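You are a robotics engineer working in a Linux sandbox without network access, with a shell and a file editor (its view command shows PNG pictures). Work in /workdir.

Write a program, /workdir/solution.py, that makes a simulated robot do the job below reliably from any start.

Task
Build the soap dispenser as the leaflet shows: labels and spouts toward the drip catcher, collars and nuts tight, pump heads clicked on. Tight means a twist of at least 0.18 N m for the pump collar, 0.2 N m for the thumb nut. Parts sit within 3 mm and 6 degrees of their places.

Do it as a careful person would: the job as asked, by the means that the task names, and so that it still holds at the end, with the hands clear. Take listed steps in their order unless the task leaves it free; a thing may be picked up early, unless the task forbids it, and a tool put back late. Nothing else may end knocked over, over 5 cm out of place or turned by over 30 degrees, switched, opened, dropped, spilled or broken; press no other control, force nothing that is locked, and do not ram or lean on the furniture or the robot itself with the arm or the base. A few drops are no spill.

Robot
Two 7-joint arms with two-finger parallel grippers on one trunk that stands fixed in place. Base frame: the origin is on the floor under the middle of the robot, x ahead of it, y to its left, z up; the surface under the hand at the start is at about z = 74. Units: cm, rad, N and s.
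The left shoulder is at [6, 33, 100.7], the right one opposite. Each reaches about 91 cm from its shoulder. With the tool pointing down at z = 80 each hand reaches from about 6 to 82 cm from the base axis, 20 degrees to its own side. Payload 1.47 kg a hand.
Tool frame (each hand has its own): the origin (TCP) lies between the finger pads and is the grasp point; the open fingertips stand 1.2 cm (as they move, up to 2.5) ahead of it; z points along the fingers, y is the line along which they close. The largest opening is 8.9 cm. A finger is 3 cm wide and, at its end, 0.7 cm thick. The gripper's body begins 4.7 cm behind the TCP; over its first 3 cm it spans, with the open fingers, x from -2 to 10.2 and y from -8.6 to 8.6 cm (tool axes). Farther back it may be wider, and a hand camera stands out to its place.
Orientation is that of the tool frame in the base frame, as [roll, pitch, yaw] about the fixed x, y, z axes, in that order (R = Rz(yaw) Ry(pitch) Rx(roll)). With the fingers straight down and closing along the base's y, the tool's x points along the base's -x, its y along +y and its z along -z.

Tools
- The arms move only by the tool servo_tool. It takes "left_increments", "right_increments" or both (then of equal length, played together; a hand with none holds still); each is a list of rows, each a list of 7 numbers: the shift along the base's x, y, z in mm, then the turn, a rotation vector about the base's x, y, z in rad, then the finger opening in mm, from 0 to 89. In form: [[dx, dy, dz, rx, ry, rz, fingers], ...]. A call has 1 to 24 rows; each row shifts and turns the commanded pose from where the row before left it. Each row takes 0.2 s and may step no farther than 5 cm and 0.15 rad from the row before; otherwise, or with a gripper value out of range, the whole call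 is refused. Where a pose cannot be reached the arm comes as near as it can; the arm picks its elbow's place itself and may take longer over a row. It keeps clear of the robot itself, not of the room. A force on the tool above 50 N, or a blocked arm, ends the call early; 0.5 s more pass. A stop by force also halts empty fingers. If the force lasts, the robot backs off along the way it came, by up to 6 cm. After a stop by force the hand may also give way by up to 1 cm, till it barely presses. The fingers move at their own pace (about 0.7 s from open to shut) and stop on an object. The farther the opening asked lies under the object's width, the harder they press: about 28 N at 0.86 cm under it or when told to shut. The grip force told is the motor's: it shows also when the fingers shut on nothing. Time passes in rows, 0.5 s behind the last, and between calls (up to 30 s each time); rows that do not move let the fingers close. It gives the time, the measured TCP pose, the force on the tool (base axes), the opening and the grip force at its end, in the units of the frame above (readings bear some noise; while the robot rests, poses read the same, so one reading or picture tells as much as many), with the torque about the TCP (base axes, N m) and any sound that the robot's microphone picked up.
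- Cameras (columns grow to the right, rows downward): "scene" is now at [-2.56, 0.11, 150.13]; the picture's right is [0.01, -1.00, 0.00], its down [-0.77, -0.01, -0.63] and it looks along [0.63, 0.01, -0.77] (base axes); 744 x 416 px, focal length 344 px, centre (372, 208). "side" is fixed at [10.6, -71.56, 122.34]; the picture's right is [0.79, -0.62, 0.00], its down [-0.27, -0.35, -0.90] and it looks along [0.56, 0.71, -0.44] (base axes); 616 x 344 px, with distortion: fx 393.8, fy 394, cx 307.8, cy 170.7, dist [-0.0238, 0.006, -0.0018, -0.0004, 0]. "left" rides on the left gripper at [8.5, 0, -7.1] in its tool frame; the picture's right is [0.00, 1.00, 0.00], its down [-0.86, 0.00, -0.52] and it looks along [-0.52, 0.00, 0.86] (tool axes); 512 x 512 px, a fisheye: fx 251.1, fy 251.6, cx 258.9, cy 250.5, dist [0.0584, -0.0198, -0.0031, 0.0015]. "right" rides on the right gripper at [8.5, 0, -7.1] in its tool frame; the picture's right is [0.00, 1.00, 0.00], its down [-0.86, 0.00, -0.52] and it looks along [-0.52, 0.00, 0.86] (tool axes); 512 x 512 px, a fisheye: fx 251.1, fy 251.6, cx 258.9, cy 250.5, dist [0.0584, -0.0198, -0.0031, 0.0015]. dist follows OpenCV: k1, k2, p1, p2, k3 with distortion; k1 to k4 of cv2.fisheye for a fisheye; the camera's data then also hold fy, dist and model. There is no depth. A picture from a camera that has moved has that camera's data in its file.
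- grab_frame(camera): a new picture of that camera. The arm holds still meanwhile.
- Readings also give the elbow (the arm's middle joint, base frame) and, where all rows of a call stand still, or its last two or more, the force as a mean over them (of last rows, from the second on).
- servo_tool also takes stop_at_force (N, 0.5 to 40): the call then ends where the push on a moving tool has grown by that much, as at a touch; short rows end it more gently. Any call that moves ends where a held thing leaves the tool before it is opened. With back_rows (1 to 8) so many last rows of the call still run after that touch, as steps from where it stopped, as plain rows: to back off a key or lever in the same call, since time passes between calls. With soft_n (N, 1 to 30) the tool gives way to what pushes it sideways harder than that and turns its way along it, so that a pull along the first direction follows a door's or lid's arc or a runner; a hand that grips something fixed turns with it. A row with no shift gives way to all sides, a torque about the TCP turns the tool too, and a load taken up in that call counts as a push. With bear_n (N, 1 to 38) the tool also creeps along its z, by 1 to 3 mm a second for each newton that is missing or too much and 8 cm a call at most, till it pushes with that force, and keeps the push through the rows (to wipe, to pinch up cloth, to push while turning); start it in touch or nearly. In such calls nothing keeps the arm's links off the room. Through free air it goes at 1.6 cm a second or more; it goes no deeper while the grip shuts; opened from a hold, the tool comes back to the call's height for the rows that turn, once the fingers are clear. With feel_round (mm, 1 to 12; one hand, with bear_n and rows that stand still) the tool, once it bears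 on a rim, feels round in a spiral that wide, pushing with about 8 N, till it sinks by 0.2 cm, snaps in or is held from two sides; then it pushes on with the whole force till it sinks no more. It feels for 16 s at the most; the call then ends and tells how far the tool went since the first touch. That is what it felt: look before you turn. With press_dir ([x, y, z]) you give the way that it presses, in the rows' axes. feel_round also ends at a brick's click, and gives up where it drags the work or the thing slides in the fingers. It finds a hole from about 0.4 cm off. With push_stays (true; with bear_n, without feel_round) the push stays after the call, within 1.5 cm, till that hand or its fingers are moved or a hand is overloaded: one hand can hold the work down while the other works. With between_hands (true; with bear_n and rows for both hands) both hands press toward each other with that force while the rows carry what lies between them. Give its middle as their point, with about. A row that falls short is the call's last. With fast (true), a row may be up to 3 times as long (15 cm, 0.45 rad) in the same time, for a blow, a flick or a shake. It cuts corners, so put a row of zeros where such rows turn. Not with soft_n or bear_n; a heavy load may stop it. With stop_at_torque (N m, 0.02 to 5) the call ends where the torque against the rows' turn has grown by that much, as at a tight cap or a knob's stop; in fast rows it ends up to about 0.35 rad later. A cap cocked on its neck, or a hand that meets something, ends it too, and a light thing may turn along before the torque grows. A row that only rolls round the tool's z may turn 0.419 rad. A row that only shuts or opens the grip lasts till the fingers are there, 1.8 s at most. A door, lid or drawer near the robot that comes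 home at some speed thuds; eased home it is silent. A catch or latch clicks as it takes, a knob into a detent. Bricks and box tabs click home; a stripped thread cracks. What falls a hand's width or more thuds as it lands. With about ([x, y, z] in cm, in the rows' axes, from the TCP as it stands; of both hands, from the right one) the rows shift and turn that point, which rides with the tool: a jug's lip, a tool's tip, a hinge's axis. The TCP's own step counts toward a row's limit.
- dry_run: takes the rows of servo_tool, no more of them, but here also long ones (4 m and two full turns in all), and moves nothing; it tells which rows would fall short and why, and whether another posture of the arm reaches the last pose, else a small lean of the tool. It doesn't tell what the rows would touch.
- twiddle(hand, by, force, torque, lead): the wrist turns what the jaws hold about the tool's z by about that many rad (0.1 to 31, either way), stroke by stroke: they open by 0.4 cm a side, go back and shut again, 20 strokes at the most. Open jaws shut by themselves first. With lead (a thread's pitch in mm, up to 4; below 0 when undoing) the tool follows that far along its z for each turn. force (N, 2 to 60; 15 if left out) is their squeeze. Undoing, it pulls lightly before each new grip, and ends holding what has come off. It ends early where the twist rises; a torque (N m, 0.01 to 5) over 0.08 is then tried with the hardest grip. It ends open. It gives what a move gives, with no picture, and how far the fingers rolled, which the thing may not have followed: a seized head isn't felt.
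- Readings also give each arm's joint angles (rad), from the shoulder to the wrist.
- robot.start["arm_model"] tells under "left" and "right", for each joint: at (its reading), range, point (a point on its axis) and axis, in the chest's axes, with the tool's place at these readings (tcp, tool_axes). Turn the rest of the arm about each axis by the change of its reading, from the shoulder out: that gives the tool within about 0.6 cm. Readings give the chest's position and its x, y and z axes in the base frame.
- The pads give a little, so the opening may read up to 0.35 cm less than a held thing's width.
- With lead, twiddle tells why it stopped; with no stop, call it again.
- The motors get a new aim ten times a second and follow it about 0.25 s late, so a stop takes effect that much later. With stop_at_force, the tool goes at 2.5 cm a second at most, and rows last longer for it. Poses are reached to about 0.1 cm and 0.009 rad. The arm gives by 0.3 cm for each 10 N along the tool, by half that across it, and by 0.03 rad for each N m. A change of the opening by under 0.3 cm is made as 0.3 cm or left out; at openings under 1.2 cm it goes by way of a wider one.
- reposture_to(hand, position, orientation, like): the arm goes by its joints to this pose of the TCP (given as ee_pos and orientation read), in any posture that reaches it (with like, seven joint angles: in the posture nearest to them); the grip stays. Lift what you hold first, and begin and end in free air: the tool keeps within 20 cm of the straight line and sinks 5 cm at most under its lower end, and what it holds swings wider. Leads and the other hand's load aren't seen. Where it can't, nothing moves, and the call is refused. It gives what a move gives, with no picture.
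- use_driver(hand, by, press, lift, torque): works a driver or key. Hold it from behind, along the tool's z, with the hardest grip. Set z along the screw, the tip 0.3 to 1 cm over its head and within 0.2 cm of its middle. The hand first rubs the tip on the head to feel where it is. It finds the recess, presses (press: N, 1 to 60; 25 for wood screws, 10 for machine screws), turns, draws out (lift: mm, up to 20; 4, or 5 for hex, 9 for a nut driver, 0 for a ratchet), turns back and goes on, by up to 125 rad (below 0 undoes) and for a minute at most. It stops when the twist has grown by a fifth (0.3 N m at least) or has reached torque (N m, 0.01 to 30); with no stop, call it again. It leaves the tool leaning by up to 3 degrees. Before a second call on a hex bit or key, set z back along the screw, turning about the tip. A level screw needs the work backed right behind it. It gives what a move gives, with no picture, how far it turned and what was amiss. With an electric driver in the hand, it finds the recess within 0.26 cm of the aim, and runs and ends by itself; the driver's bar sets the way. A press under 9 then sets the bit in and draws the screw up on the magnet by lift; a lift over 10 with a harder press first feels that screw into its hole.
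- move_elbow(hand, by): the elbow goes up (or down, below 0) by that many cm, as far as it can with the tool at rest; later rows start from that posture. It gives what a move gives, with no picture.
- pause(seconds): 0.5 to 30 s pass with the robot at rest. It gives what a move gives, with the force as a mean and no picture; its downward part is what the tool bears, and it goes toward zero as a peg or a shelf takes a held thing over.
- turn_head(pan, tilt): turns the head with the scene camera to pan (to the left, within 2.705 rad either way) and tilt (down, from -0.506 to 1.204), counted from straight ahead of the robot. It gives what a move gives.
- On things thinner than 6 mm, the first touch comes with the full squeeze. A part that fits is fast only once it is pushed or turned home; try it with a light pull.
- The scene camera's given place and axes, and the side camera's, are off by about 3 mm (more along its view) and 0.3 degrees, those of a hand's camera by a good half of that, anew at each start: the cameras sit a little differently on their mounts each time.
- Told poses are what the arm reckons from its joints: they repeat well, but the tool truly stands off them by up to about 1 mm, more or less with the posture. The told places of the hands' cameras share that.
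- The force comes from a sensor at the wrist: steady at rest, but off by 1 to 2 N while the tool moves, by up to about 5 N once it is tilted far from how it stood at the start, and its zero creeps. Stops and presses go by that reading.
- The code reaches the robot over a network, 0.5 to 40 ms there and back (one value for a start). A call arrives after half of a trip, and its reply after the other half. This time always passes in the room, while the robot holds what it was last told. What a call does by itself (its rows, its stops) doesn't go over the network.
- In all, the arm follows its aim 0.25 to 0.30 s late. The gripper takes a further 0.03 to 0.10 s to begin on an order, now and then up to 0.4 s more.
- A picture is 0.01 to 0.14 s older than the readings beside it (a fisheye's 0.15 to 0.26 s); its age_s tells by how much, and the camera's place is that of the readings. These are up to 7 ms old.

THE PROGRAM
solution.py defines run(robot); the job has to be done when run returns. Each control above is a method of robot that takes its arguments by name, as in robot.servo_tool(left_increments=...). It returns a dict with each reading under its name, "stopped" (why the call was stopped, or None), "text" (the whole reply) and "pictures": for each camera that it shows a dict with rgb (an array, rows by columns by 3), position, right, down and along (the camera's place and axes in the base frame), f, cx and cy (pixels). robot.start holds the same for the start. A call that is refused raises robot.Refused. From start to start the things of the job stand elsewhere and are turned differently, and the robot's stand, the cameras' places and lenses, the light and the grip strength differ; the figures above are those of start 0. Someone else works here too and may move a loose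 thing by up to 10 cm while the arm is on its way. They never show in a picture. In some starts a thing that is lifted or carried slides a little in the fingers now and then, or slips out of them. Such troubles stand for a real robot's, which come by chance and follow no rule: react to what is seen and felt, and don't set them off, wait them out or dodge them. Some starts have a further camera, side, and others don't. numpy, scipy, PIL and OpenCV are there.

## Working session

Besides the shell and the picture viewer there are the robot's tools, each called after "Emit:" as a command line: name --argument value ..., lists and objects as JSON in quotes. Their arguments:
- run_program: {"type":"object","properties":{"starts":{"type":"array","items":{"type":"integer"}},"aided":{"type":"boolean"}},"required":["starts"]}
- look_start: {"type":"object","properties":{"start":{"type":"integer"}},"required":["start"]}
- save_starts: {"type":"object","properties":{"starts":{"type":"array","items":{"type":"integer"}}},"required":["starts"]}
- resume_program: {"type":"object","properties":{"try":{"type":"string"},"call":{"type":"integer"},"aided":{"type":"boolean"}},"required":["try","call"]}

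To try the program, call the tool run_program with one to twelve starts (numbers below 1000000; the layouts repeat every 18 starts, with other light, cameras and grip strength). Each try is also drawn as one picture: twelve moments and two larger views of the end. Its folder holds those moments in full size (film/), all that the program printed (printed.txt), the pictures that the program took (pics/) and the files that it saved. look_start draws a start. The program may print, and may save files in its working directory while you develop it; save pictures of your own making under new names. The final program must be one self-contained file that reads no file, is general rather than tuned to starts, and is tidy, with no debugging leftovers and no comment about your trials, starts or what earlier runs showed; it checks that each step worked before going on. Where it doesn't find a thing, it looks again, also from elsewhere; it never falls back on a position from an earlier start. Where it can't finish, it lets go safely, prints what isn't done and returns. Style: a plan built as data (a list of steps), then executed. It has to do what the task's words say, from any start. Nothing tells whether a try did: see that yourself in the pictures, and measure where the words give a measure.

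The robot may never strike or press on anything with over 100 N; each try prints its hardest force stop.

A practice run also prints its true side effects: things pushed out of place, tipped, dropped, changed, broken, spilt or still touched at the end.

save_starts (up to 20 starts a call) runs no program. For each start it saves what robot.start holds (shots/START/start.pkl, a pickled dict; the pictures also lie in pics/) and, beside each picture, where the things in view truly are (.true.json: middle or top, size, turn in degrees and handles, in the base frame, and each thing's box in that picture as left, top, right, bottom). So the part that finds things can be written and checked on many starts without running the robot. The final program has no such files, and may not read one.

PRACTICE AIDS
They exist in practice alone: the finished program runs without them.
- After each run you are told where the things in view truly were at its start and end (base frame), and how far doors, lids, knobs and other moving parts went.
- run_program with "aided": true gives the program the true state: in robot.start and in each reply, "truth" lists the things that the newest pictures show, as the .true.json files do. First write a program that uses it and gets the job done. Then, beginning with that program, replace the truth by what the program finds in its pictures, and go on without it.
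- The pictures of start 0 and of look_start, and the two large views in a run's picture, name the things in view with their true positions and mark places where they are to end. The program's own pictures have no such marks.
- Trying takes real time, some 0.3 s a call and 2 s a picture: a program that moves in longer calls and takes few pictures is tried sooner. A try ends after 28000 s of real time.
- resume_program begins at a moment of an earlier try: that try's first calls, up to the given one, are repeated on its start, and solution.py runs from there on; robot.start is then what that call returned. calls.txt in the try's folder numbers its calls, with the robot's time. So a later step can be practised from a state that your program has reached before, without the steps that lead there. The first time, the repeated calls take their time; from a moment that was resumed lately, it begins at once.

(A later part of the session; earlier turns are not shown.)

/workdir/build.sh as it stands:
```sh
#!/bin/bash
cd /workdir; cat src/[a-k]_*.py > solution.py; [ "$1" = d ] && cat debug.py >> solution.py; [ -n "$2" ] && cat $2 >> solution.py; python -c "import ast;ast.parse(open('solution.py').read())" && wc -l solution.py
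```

Emit:
run_program --starts '[200,201,202,203,204,205,206,207,208,209,210,211]'

```text
start 200: the program ran to its end; ended at 1306 s after 382 calls; force stops 0; side effects: none; picture: runs/038_start200/film.png
truly, at the start (base frame, cm): shampoo bottle middle [77.8, 27.5, 79.5], turned -18.0 degrees; pump tube middle [71.5, -21.3, 81.3], turned 76.0 degrees; conditioner bottle middle [75.0, 3.8, 79.5], turned 68.0 degrees; pump tube middle [70.2, -26.6, 81.3], turned 76.0 degrees; body wash bottle middle [41.7, 25.5, 79.5], turned -58.0 degrees; pump tube middle [68.9, -32.0, 81.3], turned 76.0 degrees; lock bar middle [58.2, 30.2, 74.4], turned -59.0 degrees; drip catcher middle [43.8, 3.5, 74.8], turned -79.0 degrees; pump collar middle [57.3, -23.4, 75.2], turned 79.0 degrees; pump head middle [48.5, -21.6, 75.4], turned -101.0 degrees; pump collar middle [56.1, -29.6, 75.2], turned 79.0 degrees; pump head middle [47.3, -27.9, 75.4], turned -101.0 degrees; pump collar middle [54.9, -35.9, 75.2], turned 79.0 degrees; pump head middle [46.0, -34.2, 75.4], turned -101.0 degrees; thumb nut middle [52.8, -41.3, 75.1], turned 79.0 degrees; thumb nut middle [45.0, -39.8, 75.1], turned 79.0 degrees
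truly, at the end (base frame, cm): shampoo bottle middle [65.0, 7.0, 80.7], turned -90.0 degrees; pump tube middle [65.0, -7.0, 83.4], turned 88.0 degrees; conditioner bottle middle [65.0, 0.0, 80.7], turned -89.0 degrees; pump tube middle [65.0, 0.1, 83.4], turned 91.0 degrees; body wash bottle middle [65.0, -7.0, 80.7], turned -90.0 degrees; pump tube middle [65.1, 7.0, 83.4], turned 106.0 degrees; lock bar middle [65.0, -0.1, 85.0], turned -90.0 degrees; drip catcher middle [58.9, 0.0, 76.0], turned -90.0 degrees; pump collar middle [65.0, -7.0, 85.9], turned 50.0 degrees; pump head middle [63.0, -7.1, 90.0], turned -89.0 degrees; pump collar middle [65.0, 7.0, 85.9], turned 94.0 degrees; pump head middle [63.1, 7.0, 90.0], turned -91.0 degrees; pump collar middle [65.0, 0.0, 85.9], turned 91.0 degrees; pump head middle [63.0, 0.1, 90.0], turned -90.0 degrees; thumb nut middle [65.0, -12.5, 86.1], turned 27.0 degrees; thumb nut middle [65.0, 12.5, 86.1], turned 28.0 degrees
find the base and the parts
keep the lock bar in reach
keep the conditioner bottle in reach
keep the body wash bottle in reach
put the drip catcher in place
put the shampoo bottle in place
put the conditioner bottle in place
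put the body wash bottle in place
see that the drip catcher is still seated
put the shampoo tube in place
put the conditioner tube in place
put the body wash tube in place
put the shampoo collar in place
tighten the shampoo collar
put the conditioner collar in place
tighten the conditioner collar
put the body wash collar in place
tighten the body wash collar
put the lock bar in place
put the right thumb nut in place
tighten the right thumb nut
put the left thumb nut in place
tighten the left thumb nut
put the shampoo head in place
aim the spout of the shampoo head
put the conditioner head in place
aim the spout of the conditioner head
put the body wash head in place
aim the spout of the body wash head
The dispenser is built.

start 201: the program ran to its end; ended at 1527 s after 480 calls; force stops 0; side effects: none; picture: runs/038_start201/film.png
truly, at the start (base frame, cm): shampoo bottle middle [81.7, 29.4, 79.5], turned 29.0 degrees; pump tube middle [68.7, -15.7, 81.3], turned 96.0 degrees; conditioner bottle middle [66.9, 26.4, 79.5], turned 152.0 degrees; pump tube middle [69.2, -21.2, 81.3], turned 96.0 degrees; body wash bottle middle [75.3, 1.8, 79.5], turned -134.0 degrees; pump tube middle [69.8, -26.7, 81.3], turned 96.0 degrees; lock bar middle [57.6, 38.2, 74.4], turned -87.0 degrees; drip catcher middle [36.4, 18.4, 74.8], turned 82.0 degrees; pump collar middle [58.3, -16.1, 75.2], turned 88.0 degrees; pump head middle [49.3, -15.8, 75.4], turned -92.0 degrees; pump collar middle [58.0, -22.5, 75.2], turned 88.0 degrees; pump head middle [49.0, -22.2, 75.4], turned -92.0 degrees; pump collar middle [57.8, -28.9, 75.2], turned 88.0 degrees; pump head middle [48.8, -28.6, 75.4], turned -92.0 degrees; thumb nut middle [56.6, -34.6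, 75.1], turned 88.0 degrees; thumb nut middle [48.6, -34.3, 75.1], turned 88.0 degrees
truly, at the end (base frame, cm): shampoo bottle middle [65.0, 12.0, 80.7], turned -91.0 degrees; pump tube middle [65.0, 12.1, 83.4], turned 125.0 degrees; conditioner bottle middle [65.0, 5.0, 80.7], turned -90.0 degrees; pump tube middle [64.9, 5.0, 83.4], turned 111.0 degrees; body wash bottle middle [64.9, -2.0, 80.7], turned -89.0 degrees; pump tube middle [64.9, -2.0, 83.4], turned 113.0 degrees; lock bar middle [65.0, 5.1, 85.0], turned -90.0 degrees; drip catcher middle [58.9, 5.0, 76.0], turned 90.0 degrees; pump collar middle [64.9, -2.0, 85.9], turned 104.0 degrees; pump head middle [62.9, -2.0, 90.0], turned -90.0 degrees; pump collar middle [65.0, 12.0, 85.9], turned 115.0 degrees; pump head middle [63.0, 12.1, 90.0], turned -90.0 degrees; pump collar middle [65.0, 5.0, 85.9], turned 92.0 degrees; pump head middle [62.9, 5.1, 90.0], turned -91.0 degrees; thumb nut middle [64.9, -7.5, 86.1], turned 44.0 degrees; thumb nut middle [65.0, 17.5, 86.1], turned 1.0 degrees
find the base and the parts
keep the lock bar in reach
keep the conditioner bottle in reach
keep the body wash bottle in reach
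put the drip catcher in place
  again: it has been moved
put the shampoo bottle in place
  again: it slipped out of the fingers
put the conditioner bottle in place
put the body wash bottle in place
see that the drip catcher is still seated
put the shampoo tube in place
put the conditioner tube in place
put the body wash tube in place
put the shampoo collar in place
tighten the shampoo collar
put the conditioner collar in place
tighten the conditioner collar
put the body wash collar in place
tighten the body wash collar
put the lock bar in place
put the right thumb nut in place
tighten the right thumb nut
put the left thumb nut in place
  again: it slipped out of the fingers
tighten the left thumb nut
put the shampoo head in place
aim the spout of the shampoo head
put the conditioner head in place
aim the spout of the conditioner head
put the body wash head in place
aim the spout of the body wash head
The dispenser is built.

start 202: the program ran to its end; ended at 1354 s after 402 calls; force stops 0; side effects: none; picture: runs/038_start202/film.png
truly, at the start (base frame, cm): shampoo bottle middle [89.5, 16.1, 79.5], turned 51.0 degrees; pump tube middle [74.4, -32.5, 81.3], turned 84.0 degrees; conditioner bottle middle [29.8, 17.1, 79.5], turned 78.0 degrees; pump tube middle [73.8, -38.0, 81.3], turned 84.0 degrees; body wash bottle middle [75.1, -15.7, 79.5], turned 21.0 degrees; pump tube middle [73.2, -43.4, 81.3], turned 84.0 degrees; lock bar middle [50.5, 40.8, 74.4], turned 59.0 degrees; drip catcher middle [36.9, 1.8, 74.8], turned 107.0 degrees; pump collar middle [61.0, -33.1, 75.2], turned 74.0 degrees; pump head middle [52.3, -30.7, 75.4], turned -106.0 degrees; pump collar middle [59.2, -39.3, 75.2], turned 74.0 degrees; pump head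 middle [50.6, -36.9, 75.4], turned -106.0 degrees; pump collar middle [57.5, -45.5, 75.2], turned 74.0 degrees; pump head middle [48.9, -43.1, 75.4], turned -106.0 degrees; thumb nut middle [55.0, -50.7, 75.1], turned 74.0 degrees; thumb nut middle [47.3, -48.6, 75.1], turned 74.0 degrees
truly, at the end (base frame, cm): shampoo bottle middle [65.0, 2.0, 80.7], turned -89.0 degrees; pump tube middle [65.0, -5.0, 83.4], turned 114.0 degrees; conditioner bottle middle [65.0, -5.0, 80.7], turned -89.0 degrees; pump tube middle [65.0, 2.0, 83.4], turned 115.0 degrees; body wash bottle middle [65.0, -12.0, 80.7], turned -90.0 degrees; pump tube middle [65.0, -12.1, 83.4], turned 99.0 degrees; lock bar middle [65.0, -5.1, 85.0], turned -90.0 degrees; drip catcher middle [59.0, -5.1, 76.0], turned 90.0 degrees; pump collar middle [65.0, -12.0, 85.9], turned 28.0 degrees; pump head middle [63.0, -12.1, 90.0], turned -90.0 degrees; pump collar middle [65.0, 2.0, 85.9], turned 104.0 degrees; pump head middle [63.0, 2.1, 90.0], turned -91.0 degrees; pump collar middle [65.0, -5.0, 85.9], turned 80.0 degrees; pump head middle [63.0, -5.0, 90.1], turned -91.0 degrees; thumb nut middle [65.0, -17.5, 86.1], turned 47.0 degrees; thumb nut middle [65.0, 7.5, 86.1], turned 24.0 degrees
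find the base and the parts
keep the lock bar in reach
keep the conditioner bottle in reach
keep the body wash bottle in reach
put the drip catcher in place
put the shampoo bottle in place
put the conditioner bottle in place
put the body wash bottle in place
see that the drip catcher is still seated
put the shampoo tube in place
put the conditioner tube in place
put the body wash tube in place
put the shampoo collar in place
tighten the shampoo collar
put the conditioner collar in place
tighten the conditioner collar
put the body wash collar in place
tighten the body wash collar
put the lock bar in place
put the right thumb nut in place
tighten the right thumb nut
put the left thumb nut in place
tighten the left thumb nut
put the shampoo head in place
aim the spout of the shampoo head
put the conditioner head in place
aim the spout of the conditioner head
put the body wash head in place
aim the spout of the body wash head
The dispenser is built.

start 203: the program ran to its end; ended at 1398 s after 411 calls; force stops 0; side effects: none; picture: runs/038_start203/film.png
truly, at the start (base frame, cm): shampoo bottle middle [77.0, 22.2, 79.5], turned -131.0 degrees; pump tube middle [76.0, -8.5, 81.3], turned 78.0 degrees; conditioner bottle middle [85.2, 34.7, 79.5], turned 160.0 degrees; pump tube middle [74.8, -13.9, 81.3], turned 78.0 degrees; body wash bottle middle [35.7, 43.8, 79.5], turned -150.0 degrees; pump tube middle [73.7, -19.3, 81.3], turned 78.0 degrees; lock bar middle [62.7, 42.1, 74.4], turned -107.0 degrees; drip catcher middle [47.2, 28.6, 74.8], turned 106.0 degrees; pump collar middle [57.4, -14.1, 75.2], turned 93.0 degrees; pump head middle [48.4, -14.5, 75.4], turned -87.0 degrees; pump collar middle [57.7, -20.4, 75.2], turned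 93.0 degrees; pump head middle [48.7, -20.9, 75.4], turned -87.0 degrees; pump collar middle [58.0, -26.8, 75.2], turned 93.0 degrees; pump head middle [49.1, -27.3, 75.4], turned -87.0 degrees; thumb nut middle [57.3, -32.6, 75.1], turned 93.0 degrees; thumb nut middle [49.4, -33.0, 75.1], turned 93.0 degrees
truly, at the end (base frame, cm): shampoo bottle middle [65.0, 17.0, 80.7], turned -89.0 degrees; pump tube middle [65.0, 9.9, 83.4], turned 92.0 degrees; conditioner bottle middle [65.0, 10.0, 80.7], turned -90.0 degrees; pump tube middle [65.0, 3.1, 83.4], turned 93.0 degrees; body wash bottle middle [65.0, 3.0, 80.7], turned -90.0 degrees; pump tube middle [65.0, 17.1, 83.4], turned 109.0 degrees; lock bar middle [65.0, 10.1, 85.0], turned -90.0 degrees; drip catcher middle [59.0, 10.0, 76.0], turned 90.0 degrees; pump collar middle [65.0, 3.0, 85.9], turned 104.0 degrees; pump head middle [63.0, 9.9, 90.0], turned -90.0 degrees; pump collar middle [65.0, 17.0, 85.9], turned 59.0 degrees; pump head middle [63.0, 17.1, 90.0], turned -90.0 degrees; pump collar middle [65.0, 10.0, 85.9], turned 84.0 degrees; pump head middle [63.0, 3.1, 90.0], turned -90.0 degrees; thumb nut middle [65.0, 22.5, 86.1], turned 26.0 degrees; thumb nut middle [65.0, -2.5, 86.1], turned 50.0 degrees
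find the base and the parts
keep the lock bar in reach
keep the conditioner bottle in reach
keep the body wash bottle in reach
put the drip catcher in place
put the shampoo bottle in place
put the conditioner bottle in place
put the body wash bottle in place
see that the drip catcher is still seated
put the shampoo tube in place
put the conditioner tube in place
put the body wash tube in place
put the shampoo collar in place
tighten the shampoo collar
put the conditioner collar in place
  again: it has been moved
tighten the conditioner collar
put the body wash collar in place
tighten the body wash collar
put the lock bar in place
put the right thumb nut in place
tighten the right thumb nut
put the left thumb nut in place
tighten the left thumb nut
put the shampoo head in place
aim the spout of the shampoo head
put the conditioner head in place
aim the spout of the conditioner head
put the body wash head in place
aim the spout of the body wash head
The dispenser is built.

start 204: the program ran to its end; ended at 1398 s after 424 calls; force stops 0; side effects: none; picture: runs/038_start204/film.png
truly, at the start (base frame, cm): shampoo bottle middle [90.5, 11.2, 79.5], turned 33.0 degrees; pump tube middle [75.2, -32.3, 81.3], turned 67.0 degrees; conditioner bottle middle [72.2, 19.8, 79.5], turned 126.0 degrees; pump tube middle [73.1, -37.4, 81.3], turned 67.0 degrees; body wash bottle middle [49.0, 23.9, 79.5], turned -44.0 degrees; pump tube middle [71.0, -42.5, 81.3], turned 67.0 degrees; lock bar middle [49.1, -5.1, 74.4], turned -87.0 degrees; drip catcher middle [36.4, 0.4, 74.8], turned -68.0 degrees; pump collar middle [50.3, -33.7, 75.2], turned 119.0 degrees; pump head middle [42.4, -38.0, 75.4], turned -61.0 degrees; pump collar middle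 [53.4, -39.3, 75.2], turned 119.0 degrees; pump head middle [45.5, -43.6, 75.4], turned -61.0 degrees; pump collar middle [56.5, -44.8, 75.2], turned 119.0 degrees; pump head middle [48.7, -49.2, 75.4], turned -61.0 degrees; thumb nut middle [58.4, -50.3, 75.1], turned 119.0 degrees; thumb nut middle [51.4, -54.2, 75.1], turned 119.0 degrees
truly, at the end (base frame, cm): shampoo bottle middle [65.0, -2.9, 80.7], turned -90.0 degrees; pump tube middle [65.0, -2.9, 83.4], turned 81.0 degrees; conditioner bottle middle [65.0, -9.9, 80.7], turned -90.0 degrees; pump tube middle [65.0, -16.9, 83.4], turned 82.0 degrees; body wash bottle middle [65.0, -16.9, 80.7], turned -90.0 degrees; pump tube middle [65.0, -9.9, 83.4], turned 97.0 degrees; lock bar middle [65.0, -9.9, 85.0], turned -90.0 degrees; drip catcher middle [59.0, -10.1, 76.0], turned -90.0 degrees; pump collar middle [65.0, -16.9, 85.9], turned 108.0 degrees; pump head middle [63.0, -16.9, 90.0], turned -90.0 degrees; pump collar middle [65.0, -2.9, 85.9], turned 117.0 degrees; pump head middle [63.0, -2.9, 90.0], turned -89.0 degrees; pump collar middle [65.0, -9.9, 85.9], turned 117.0 degrees; pump head middle [63.0, -9.9, 90.0], turned -90.0 degrees; thumb nut middle [64.9, -22.5, 86.1], turned -165.0 degrees; thumb nut middle [64.9, 2.5, 86.1], turned -163.0 degrees
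find the base and the parts
keep the lock bar in reach
keep the conditioner bottle in reach
keep the body wash bottle in reach
put the drip catcher in place
put the shampoo bottle in place
  again: the label of the shampoo wasn't to be seen
put the conditioner bottle in place
put the body wash bottle in place
see that the drip catcher is still seated
put the shampoo tube in place
put the conditioner tube in place
put the body wash tube in place
put the shampoo collar in place
tighten the shampoo collar
put the conditioner collar in place
tighten the conditioner collar
put the body wash collar in place
tighten the body wash collar
put the lock bar in place
put the right thumb nut in place
tighten the right thumb nut
put the left thumb nut in place
tighten the left thumb nut
put the shampoo head in place
aim the spout of the shampoo head
put the conditioner head in place
aim the spout of the conditioner head
put the body wash head in place
aim the spout of the body wash head
The dispenser is built.

start 205: the program ran to its end; ended at 1326 s after 377 calls; force stops 0; side effects: none; picture: runs/038_start205/film.png
truly, at the start (base frame, cm): shampoo bottle middle [75.3, 30.8, 79.5], turned 83.0 degrees; pump tube middle [81.4, -18.0, 81.3], turned 86.0 degrees; conditioner bottle middle [72.2, 18.2, 79.5], turned -28.0 degrees; pump tube middle [81.0, -23.5, 81.3], turned 86.0 degrees; body wash bottle middle [47.1, 7.8, 79.5], turned -71.0 degrees; pump tube middle [80.7, -29.0, 81.3], turned 86.0 degrees; lock bar middle [64.0, 26.1, 74.4], turned -88.0 degrees; drip catcher middle [39.8, 24.1, 74.8], turned 8.0 degrees; pump collar middle [61.2, -29.7, 75.2], turned 94.0 degrees; pump head middle [52.2, -30.3, 75.4], turned -86.0 degrees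; pump collar middle [61.6, -36.1, 75.2], turned 94.0 degrees; pump head middle [52.7, -36.7, 75.4], turned -86.0 degrees; pump collar middle [62.1, -42.5, 75.2], turned 94.0 degrees; pump head middle [53.1, -43.1, 75.4], turned -86.0 degrees; thumb nut middle [61.4, -48.2, 75.1], turned 94.0 degrees; thumb nut middle [53.5, -48.8, 75.1], turned 94.0 degrees
truly, at the end (base frame, cm): shampoo bottle middle [70.0, 2.1, 80.7], turned -90.0 degrees; pump tube middle [70.0, -11.9, 83.4], turned 87.0 degrees; conditioner bottle middle [70.0, -4.9, 80.7], turned -90.0 degrees; pump tube middle [69.9, -4.9, 83.4], turned 101.0 degrees; body wash bottle middle [70.0, -12.0, 80.7], turned -90.0 degrees; pump tube middle [70.0, 2.0, 83.4], turned 115.0 degrees; lock bar middle [70.0, -5.0, 85.0], turned -90.0 degrees; drip catcher middle [63.8, -5.1, 76.0], turned -90.0 degrees; pump collar middle [70.0, -12.0, 85.9], turned 105.0 degrees; pump head middle [68.0, -11.9, 90.0], turned -89.0 degrees; pump collar middle [70.0, 2.1, 85.9], turned 109.0 degrees; pump head middle [68.0, 2.0, 90.0], turned -90.0 degrees; pump collar middle [70.0, -4.9, 85.9], turned 113.0 degrees; pump head middle [67.9, -4.8, 90.0], turned -91.0 degrees; thumb nut middle [70.0, -17.5, 86.1], turned 54.0 degrees; thumb nut middle [70.0, 7.5, 86.1], turned 34.0 degrees
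find the base and the parts
keep the lock bar in reach
keep the conditioner bottle in reach
keep the body wash bottle in reach
put the drip catcher in place
put the shampoo bottle in place
put the conditioner bottle in place
put the body wash bottle in place
see that the drip catcher is still seated
put the shampoo tube in place
put the conditioner tube in place
put the body wash tube in place
put the shampoo collar in place
tighten the shampoo collar
put the conditioner collar in place
tighten the conditioner collar
put the body wash collar in place
tighten the body wash collar
put the lock bar in place
put the right thumb nut in place
tighten the right thumb nut
put the left thumb nut in place
tighten the left thumb nut
put the shampoo head in place
aim the spout of the shampoo head
put the conditioner head in place
aim the spout of the conditioner head
put the body wash head in place
aim the spout of the body wash head
The dispenser is built.

start 206: the program ran to its end; ended at 1438 s after 435 calls; force stops 0; side effects: none; picture: runs/038_start206/film.png
truly, at the start (base frame, cm): shampoo bottle middle [74.4, 40.3, 79.5], turned 143.0 degrees; pump tube middle [76.7, -12.0, 81.3], turned 78.0 degrees; conditioner bottle middle [75.4, 15.9, 79.5], turned 29.0 degrees; pump tube middle [75.5, -17.4, 81.3], turned 78.0 degrees; body wash bottle middle [76.7, 4.5, 79.5], turned 80.0 degrees; pump tube middle [74.4, -22.8, 81.3], turned 78.0 degrees; lock bar middle [60.0, 50.9, 74.4], turned -103.0 degrees; drip catcher middle [41.1, 9.8, 74.8], turned -97.0 degrees; pump collar middle [62.0, -11.8, 75.2], turned 87.0 degrees; pump head middle [53.0, -11.3, 75.4], turned -93.0 degrees; pump collar middle [61.6, -18.2, 75.2], turned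 87.0 degrees; pump head middle [52.6, -17.7, 75.4], turned -93.0 degrees; pump collar middle [61.3, -24.6, 75.2], turned 87.0 degrees; pump head middle [52.3, -24.1, 75.4], turned -93.0 degrees; thumb nut middle [59.9, -30.2, 75.1], turned 87.0 degrees; thumb nut middle [51.9, -29.8, 75.1], turned 87.0 degrees
truly, at the end (base frame, cm): shampoo bottle middle [65.0, 17.1, 80.7], turned -90.0 degrees; pump tube middle [65.0, 3.1, 83.4], turned 92.0 degrees; conditioner bottle middle [65.0, 10.1, 80.7], turned -89.0 degrees; pump tube middle [65.0, 10.1, 83.4], turned 93.0 degrees; body wash bottle middle [65.0, 3.1, 80.7], turned -90.0 degrees; pump tube middle [65.0, 17.1, 83.4], turned 109.0 degrees; lock bar middle [65.0, 10.1, 85.0], turned -90.0 degrees; drip catcher middle [59.0, 10.0, 76.0], turned -90.0 degrees; pump collar middle [65.0, 3.1, 85.9], turned 121.0 degrees; pump head middle [63.0, 3.2, 90.0], turned -90.0 degrees; pump collar middle [65.0, 17.1, 85.9], turned 58.0 degrees; pump head middle [63.0, 17.0, 90.1], turned -88.0 degrees; pump collar middle [65.0, 10.1, 85.9], turned 74.0 degrees; pump head middle [63.0, 10.2, 90.0], turned -91.0 degrees; thumb nut middle [65.0, 22.6, 86.1], turned 33.0 degrees; thumb nut middle [65.0, -2.4, 86.1], turned 19.0 degrees
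find the base and the parts
keep the lock bar in reach
keep the conditioner bottle in reach
keep the body wash bottle in reach
put the drip catcher in place
put the shampoo bottle in place
put the conditioner bottle in place
put the body wash bottle in place
see that the drip catcher is still seated
put the shampoo tube in place
put the conditioner tube in place
put the body wash tube in place
put the shampoo collar in place
tighten the shampoo collar
put the conditioner collar in place
tighten the conditioner collar
put the body wash collar in place
tighten the body wash collar
put the lock bar in place
put the right thumb nut in place
tighten the right thumb nut
put the left thumb nut in place
tighten the left thumb nut
put the shampoo head in place
aim the spout of the shampoo head
put the conditioner head in place
aim the spout of the conditioner head
put the body wash head in place
aim the spout of the body wash head
The dispenser is built.

start 207: the program ran to its end; ended at 1461 s after 434 calls; force stops 0; side effects: none; picture: runs/038_start207/film.png
truly, at the start (base frame, cm): shampoo bottle middle [74.2, 23.0, 79.5], turned -11.0 degrees; pump tube middle [74.3, -19.5, 81.3], turned 83.0 degrees; conditioner bottle middle [79.4, 37.1, 79.5], turned 43.0 degrees; pump tube middle [73.6, -25.0, 81.3], turned 83.0 degrees; body wash bottle middle [52.5, 40.6, 79.5], turned 2.0 degrees; pump tube middle [72.9, -30.5, 81.3], turned 83.0 degrees; lock bar middle [61.7, 35.8, 74.4], turned -92.0 degrees; drip catcher middle [43.9, 11.4, 74.8], turned -166.0 degrees; pump collar middle [62.6, -24.8, 75.2], turned 86.0 degrees; pump head middle [53.6, -24.1, 75.4], turned -94.0 degrees; pump collar middle [62.1, -31.2, 75.2], turned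 86.0 degrees; pump head middle [53.1, -30.5, 75.4], turned -94.0 degrees; pump collar middle [61.6, -37.6, 75.2], turned 86.0 degrees; pump head middle [52.6, -36.9, 75.4], turned -94.0 degrees; thumb nut middle [60.2, -43.2, 75.1], turned 86.0 degrees; thumb nut middle [52.2, -42.6, 75.1], turned 86.0 degrees
truly, at the end (base frame, cm): shampoo bottle middle [70.0, 7.1, 80.7], turned -89.0 degrees; pump tube middle [70.0, -6.9, 83.4], turned 99.0 degrees; conditioner bottle middle [70.0, 0.1, 80.7], turned -89.0 degrees; pump tube middle [70.0, 0.1, 83.4], turned 100.0 degrees; body wash bottle middle [70.0, -6.9, 80.7], turned -89.0 degrees; pump tube middle [70.0, 7.1, 83.4], turned 115.0 degrees; lock bar middle [69.9, 0.0, 85.0], turned -90.0 degrees; drip catcher middle [63.8, 0.0, 76.0], turned -90.0 degrees; pump collar middle [70.0, -6.9, 85.9], turned 39.0 degrees; pump head middle [68.0, -6.9, 90.0], turned -90.0 degrees; pump collar middle [70.0, 7.1, 85.9], turned 100.0 degrees; pump head middle [68.0, 7.1, 90.0], turned -90.0 degrees; pump collar middle [70.0, 0.1, 85.9], turned 104.0 degrees; pump head middle [68.0, 0.1, 90.0], turned -91.0 degrees; thumb nut middle [70.0, -12.5, 86.1], turned 41.0 degrees; thumb nut middle [70.0, 12.5, 86.1], turned 22.0 degrees
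find the base and the parts
keep the lock bar in reach
keep the conditioner bottle in reach
keep the body wash bottle in reach
put the drip catcher in place
put the shampoo bottle in place
put the conditioner bottle in place
put the body wash bottle in place
see that the drip catcher is still seated
put the shampoo tube in place
put the conditioner tube in place
put the body wash tube in place
put the shampoo collar in place
tighten the shampoo collar
put the conditioner collar in place
  again: it has been moved
tighten the conditioner collar
put the body wash collar in place
tighten the body wash collar
put the lock bar in place
put the right thumb nut in place
tighten the right thumb nut
put the left thumb nut in place
tighten the left thumb nut
put the shampoo head in place
aim the spout of the shampoo head
put the conditioner head in place
aim the spout of the conditioner head
put the body wash head in place
aim the spout of the body wash head
The dispenser is built.

start 208: the program ran to its end; ended at 1384 s after 408 calls; force stops 0; side effects: none; picture: runs/038_start208/film.png
truly, at the start (base frame, cm): shampoo bottle middle [83.8, 47.2, 79.5], turned 139.0 degrees; pump tube middle [75.1, -19.0, 81.3], turned 76.0 degrees; conditioner bottle middle [38.5, 24.7, 79.5], turned 170.0 degrees; pump tube middle [73.8, -24.4, 81.3], turned 76.0 degrees; body wash bottle middle [78.8, 36.5, 79.5], turned -134.0 degrees; pump tube middle [72.5, -29.7, 81.3], turned 76.0 degrees; lock bar middle [64.5, 39.6, 74.4], turned -94.0 degrees; drip catcher middle [51.9, 38.6, 74.8], turned -89.0 degrees; pump collar middle [54.6, -17.2, 75.2], turned 107.0 degrees; pump head middle [46.0, -19.9, 75.4], turned -73.0 degrees; pump collar middle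 [56.5, -23.3, 75.2], turned 107.0 degrees; pump head middle [47.9, -26.0, 75.4], turned -73.0 degrees; pump collar middle [58.4, -29.4, 75.2], turned 107.0 degrees; pump head middle [49.8, -32.1, 75.4], turned -73.0 degrees; thumb nut middle [59.2, -35.2, 75.1], turned 107.0 degrees; thumb nut middle [51.5, -37.6, 75.1], turned 107.0 degrees
truly, at the end (base frame, cm): shampoo bottle middle [65.0, 12.1, 80.7], turned -90.0 degrees; pump tube middle [65.0, -1.9, 83.4], turned 91.0 degrees; conditioner bottle middle [65.0, 5.1, 80.7], turned -89.0 degrees; pump tube middle [65.0, 5.1, 83.4], turned 93.0 degrees; body wash bottle middle [65.0, -1.9, 80.7], turned -89.0 degrees; pump tube middle [65.0, 12.1, 83.4], turned 123.0 degrees; lock bar middle [65.0, 5.1, 85.0], turned -90.0 degrees; drip catcher middle [59.0, 5.0, 76.0], turned -90.0 degrees; pump collar middle [65.0, -1.9, 85.9], turned 109.0 degrees; pump head middle [63.0, -1.9, 90.0], turned -90.0 degrees; pump collar middle [65.0, 12.1, 85.9], turned 127.0 degrees; pump head middle [63.0, 5.1, 90.0], turned -91.0 degrees; pump collar middle [65.0, 5.1, 85.9], turned 121.0 degrees; pump head middle [63.1, 12.1, 90.0], turned -90.0 degrees; thumb nut middle [65.0, -7.5, 86.1], turned 50.0 degrees; thumb nut middle [65.0, 17.5, 86.1], turned 34.0 degrees
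find the base and the parts
keep the lock bar in reach
keep the conditioner bottle in reach
keep the body wash bottle in reach
put the drip catcher in place
put the shampoo bottle in place
put the conditioner bottle in place
put the body wash bottle in place
see that the drip catcher is still seated
put the shampoo tube in place
put the conditioner tube in place
put the body wash tube in place
put the shampoo collar in place
tighten the shampoo collar
put the conditioner collar in place
tighten the conditioner collar
put the body wash collar in place
tighten the body wash collar
put the lock bar in place
put the right thumb nut in place
tighten the right thumb nut
put the left thumb nut in place
tighten the left thumb nut
put the shampoo head in place
  again: it has been moved
aim the spout of the shampoo head
put the conditioner head in place
aim the spout of the conditioner head
put the body wash head in place
aim the spout of the body wash head
The dispenser is built.

start 209: the program ran to its end; ended at 1397 s after 415 calls; force stops 0; side effects: none; picture: runs/038_start209/film.png
truly, at the start (base frame, cm): shampoo bottle middle [76.3, 24.3, 79.5], turned -144.0 degrees; pump tube middle [73.9, -17.2, 81.3], turned 105.0 degrees; conditioner bottle middle [83.8, 37.6, 79.5], turned 60.0 degrees; pump tube middle [75.3, -22.5, 81.3], turned 105.0 degrees; body wash bottle middle [48.4, 8.5, 79.5], turned 154.0 degrees; pump tube middle [76.7, -27.8, 81.3], turned 105.0 degrees; lock bar middle [64.6, 57.5, 74.4], turned 173.0 degrees; drip catcher middle [53.3, 40.6, 74.8], turned 40.0 degrees; pump collar middle [60.6, -16.4, 75.2], turned 99.0 degrees; pump head middle [51.7, -17.8, 75.4], turned -81.0 degrees; pump collar middle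 [61.6, -22.7, 75.2], turned 99.0 degrees; pump head middle [52.8, -24.1, 75.4], turned -81.0 degrees; pump collar middle [62.7, -29.0, 75.2], turned 99.0 degrees; pump head middle [53.8, -30.5, 75.4], turned -81.0 degrees; thumb nut middle [62.6, -34.8, 75.1], turned 99.0 degrees; thumb nut middle [54.7, -36.1, 75.1], turned 99.0 degrees
truly, at the end (base frame, cm): shampoo bottle middle [64.9, 17.1, 80.7], turned -89.0 degrees; pump tube middle [65.0, 17.0, 83.4], turned 135.0 degrees; conditioner bottle middle [65.0, 10.0, 80.7], turned -89.0 degrees; pump tube middle [65.0, 10.1, 83.4], turned 122.0 degrees; body wash bottle middle [65.0, 3.0, 80.7], turned -90.0 degrees; pump tube middle [65.0, 3.1, 83.4], turned 120.0 degrees; lock bar middle [65.1, 10.0, 85.0], turned 90.0 degrees; drip catcher middle [58.9, 9.9, 76.0], turned -90.0 degrees; pump collar middle [65.0, 3.0, 85.9], turned 123.0 degrees; pump head middle [63.0, 3.1, 90.0], turned -90.0 degrees; pump collar middle [64.9, 17.1, 85.9], turned 112.0 degrees; pump head middle [63.0, 17.0, 90.0], turned -90.0 degrees; pump collar middle [65.0, 10.0, 85.9], turned 111.0 degrees; pump head middle [63.0, 10.1, 90.0], turned -89.0 degrees; thumb nut middle [65.0, -2.5, 86.1], turned 40.0 degrees; thumb nut middle [65.0, 22.5, 86.1], turned 29.0 degrees
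find the base and the parts
keep the lock bar in reach
keep the conditioner bottle in reach
keep the body wash bottle in reach
put the drip catcher in place
put the shampoo bottle in place
put the conditioner bottle in place
put the body wash bottle in place
see that the drip catcher is still seated
put the shampoo tube in place
put the conditioner tube in place
put the body wash tube in place
put the shampoo collar in place
tighten the shampoo collar
put the conditioner collar in place
tighten the conditioner collar
put the body wash collar in place
tighten the body wash collar
put the lock bar in place
  again: it has been moved
put the right thumb nut in place
tighten the right thumb nut
put the left thumb nut in place
tighten the left thumb nut
put the shampoo head in place
aim the spout of the shampoo head
put the conditioner head in place
aim the spout of the conditioner head
put the body wash head in place
aim the spout of the body wash head
The dispenser is built.

start 210: the program ran to its end; ended at 1351 s after 393 calls; force stops 0; side effects: none; picture: runs/038_start210/film.png
truly, at the start (base frame, cm): shampoo bottle middle [77.1, 40.9, 79.5], turned -136.0 degrees; pump tube middle [80.0, -27.3, 81.3], turned 55.0 degrees; conditioner bottle middle [75.2, 28.8, 79.5], turned 118.0 degrees; pump tube middle [76.8, -31.8, 81.3], turned 55.0 degrees; body wash bottle middle [78.7, -2.6, 79.5], turned -99.0 degrees; pump tube middle [73.6, -36.3, 81.3], turned 55.0 degrees; lock bar middle [63.4, 38.8, 74.4], turned 98.0 degrees; drip catcher middle [50.1, 1.7, 74.8], turned 101.0 degrees; pump collar middle [54.8, -18.5, 75.2], turned 89.0 degrees; pump head middle [45.8, -18.4, 75.4], turned -91.0 degrees; pump collar middle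 [54.7, -24.9, 75.2], turned 89.0 degrees; pump head middle [45.7, -24.8, 75.4], turned -91.0 degrees; pump collar middle [54.7, -31.3, 75.2], turned 89.0 degrees; pump head middle [45.7, -31.2, 75.4], turned -91.0 degrees; thumb nut middle [53.6, -37.0, 75.1], turned 89.0 degrees; thumb nut middle [45.6, -36.9, 75.1], turned 89.0 degrees
truly, at the end (base frame, cm): shampoo bottle middle [70.0, 7.1, 80.7], turned -90.0 degrees; pump tube middle [70.0, 0.1, 83.4], turned 69.0 degrees; conditioner bottle middle [70.0, 0.0, 80.7], turned -90.0 degrees; pump tube middle [69.9, -6.9, 83.4], turned 84.0 degrees; body wash bottle middle [70.0, -6.9, 80.7], turned -90.0 degrees; pump tube middle [70.0, 7.0, 83.4], turned 86.0 degrees; lock bar middle [70.0, 0.0, 85.0], turned 90.0 degrees; drip catcher middle [64.0, 0.0, 76.0], turned 90.0 degrees; pump collar middle [70.0, 7.1, 85.9], turned 121.0 degrees; pump head middle [68.0, 7.0, 90.0], turned -90.0 degrees; pump collar middle [70.0, 0.0, 85.9], turned 105.0 degrees; pump head middle [68.0, 0.1, 90.0], turned -90.0 degrees; pump collar middle [70.0, -6.9, 85.9], turned 84.0 degrees; pump head middle [67.9, -6.9, 90.0], turned -90.0 degrees; thumb nut middle [70.0, -12.4, 86.1], turned 32.0 degrees; thumb nut middle [70.0, 12.6, 86.1], turned 18.0 degrees
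find the base and the parts
keep the lock bar in reach
keep the conditioner bottle in reach
keep the body wash bottle in reach
put the drip catcher in place
put the shampoo bottle in place
put the conditioner bottle in place
put the body wash bottle in place
see that the drip catcher is still seated
put the shampoo tube in place
put the conditioner tube in place
put the body wash tube in place
put the shampoo collar in place
tighten the shampoo collar
put the conditioner collar in place
tighten the conditioner collar
put the body wash collar in place
tighten the body wash collar
put the lock bar in place
put the right thumb nut in place
tighten the right thumb nut
put the left thumb nut in place
tighten the left thumb nut
put the shampoo head in place
aim the spout of the shampoo head
put the conditioner head in place
aim the spout of the conditioner head
put the body wash head in place
aim the spout of the body wash head
The dispenser is built.

start 211: the program ran to its end; ended at 1316 s after 387 calls; force stops 0; side effects: none; picture: runs/038_start211/film.png
truly, at the start (base frame, cm): shampoo bottle middle [46.4, 35.7, 79.5], turned 32.0 degrees; pump tube middle [78.3, -13.7, 81.3], turned 86.0 degrees; conditioner bottle middle [77.4, 36.3, 79.5], turned -85.0 degrees; pump tube middle [77.9, -19.2, 81.3], turned 86.0 degrees; body wash bottle middle [72.4, 26.2, 79.5], turned -100.0 degrees; pump tube middle [77.6, -24.7, 81.3], turned 86.0 degrees; lock bar middle [63.6, 36.2, 74.4], turned -92.0 degrees; drip catcher middle [44.8, 23.3, 74.8], turned -180.0 degrees; pump collar middle [63.0, -23.0, 75.2], turned 80.0 degrees; pump head middle [54.1, -21.5, 75.4], turned -100.0 degrees; pump collar middle [61.9, -29.3, 75.2], turned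 80.0 degrees; pump head middle [53.0, -27.8, 75.4], turned -100.0 degrees; pump collar middle [60.8, -35.7, 75.2], turned 80.0 degrees; pump head middle [51.9, -34.1, 75.4], turned -100.0 degrees; thumb nut middle [58.9, -41.1, 75.1], turned 80.0 degrees; thumb nut middle [51.0, -39.7, 75.1], turned 80.0 degrees
truly, at the end (base frame, cm): shampoo bottle middle [65.0, 12.1, 80.7], turned -89.0 degrees; pump tube middle [64.9, -1.9, 83.4], turned 104.0 degrees; conditioner bottle middle [65.0, 5.1, 80.7], turned -89.0 degrees; pump tube middle [65.0, 5.1, 83.4], turned 102.0 degrees; body wash bottle middle [65.0, -2.0, 80.7], turned -90.0 degrees; pump tube middle [65.0, 12.1, 83.4], turned 117.0 degrees; lock bar middle [65.0, 5.0, 85.0], turned -90.0 degrees; drip catcher middle [58.9, 5.1, 76.0], turned 90.0 degrees; pump collar middle [65.0, -2.0, 85.9], turned 38.0 degrees; pump head middle [62.9, -1.9, 90.0], turned -90.0 degrees; pump collar middle [65.0, 5.1, 85.9], turned 94.0 degrees; pump head middle [63.0, 12.1, 90.0], turned -91.0 degrees; pump collar middle [65.0, 12.1, 85.9], turned 110.0 degrees; pump head middle [63.0, 5.1, 90.1], turned -90.0 degrees; thumb nut middle [65.0, 17.5, 86.1], turned 36.0 degrees; thumb nut middle [65.0, -7.5, 86.1], turned 32.0 degrees
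find the base and the parts
keep the lock bar in reach
keep the conditioner bottle in reach
keep the body wash bottle in reach
put the drip catcher in place
put the shampoo bottle in place
put the conditioner bottle in place
put the body wash bottle in place
see that the drip catcher is still seated
put the shampoo tube in place
put the conditioner tube in place
put the body wash tube in place
put the shampoo collar in place
tighten the shampoo collar
put the conditioner collar in place
tighten the conditioner collar
put the body wash collar in place
tighten the body wash collar
put the lock bar in place
put the right thumb nut in place
tighten the right thumb nut
put the left thumb nut in place
tighten the left thumb nut
put the shampoo head in place
aim the spout of the shampoo head
put the conditioner head in place
aim the spout of the conditioner head
put the body wash head in place
aim the spout of the body wash head
The dispenser is built.
```

```bash
cd /workdir && wc -l solution.py && cp solution.py /tmp/sol_before.py && ./build.sh >/dev/null 2>&1; cmp solution.py /tmp/sol_before.py && echo same; ls runs | tail -15; ls runs/038_start201; grep -n "open(\|truth\|pickle\|imwrite\|np.save" solution.py | head
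```

```text
2201 solution.py
same
037_start130
037_start131
037_start133
038_start200
038_start201
038_start202
038_start203
038_start204
038_start205
038_start206
038_start207
038_start208
038_start209
038_start210
038_start211
calls.txt
film
film.png
pics
printed.txt
solution.py
```

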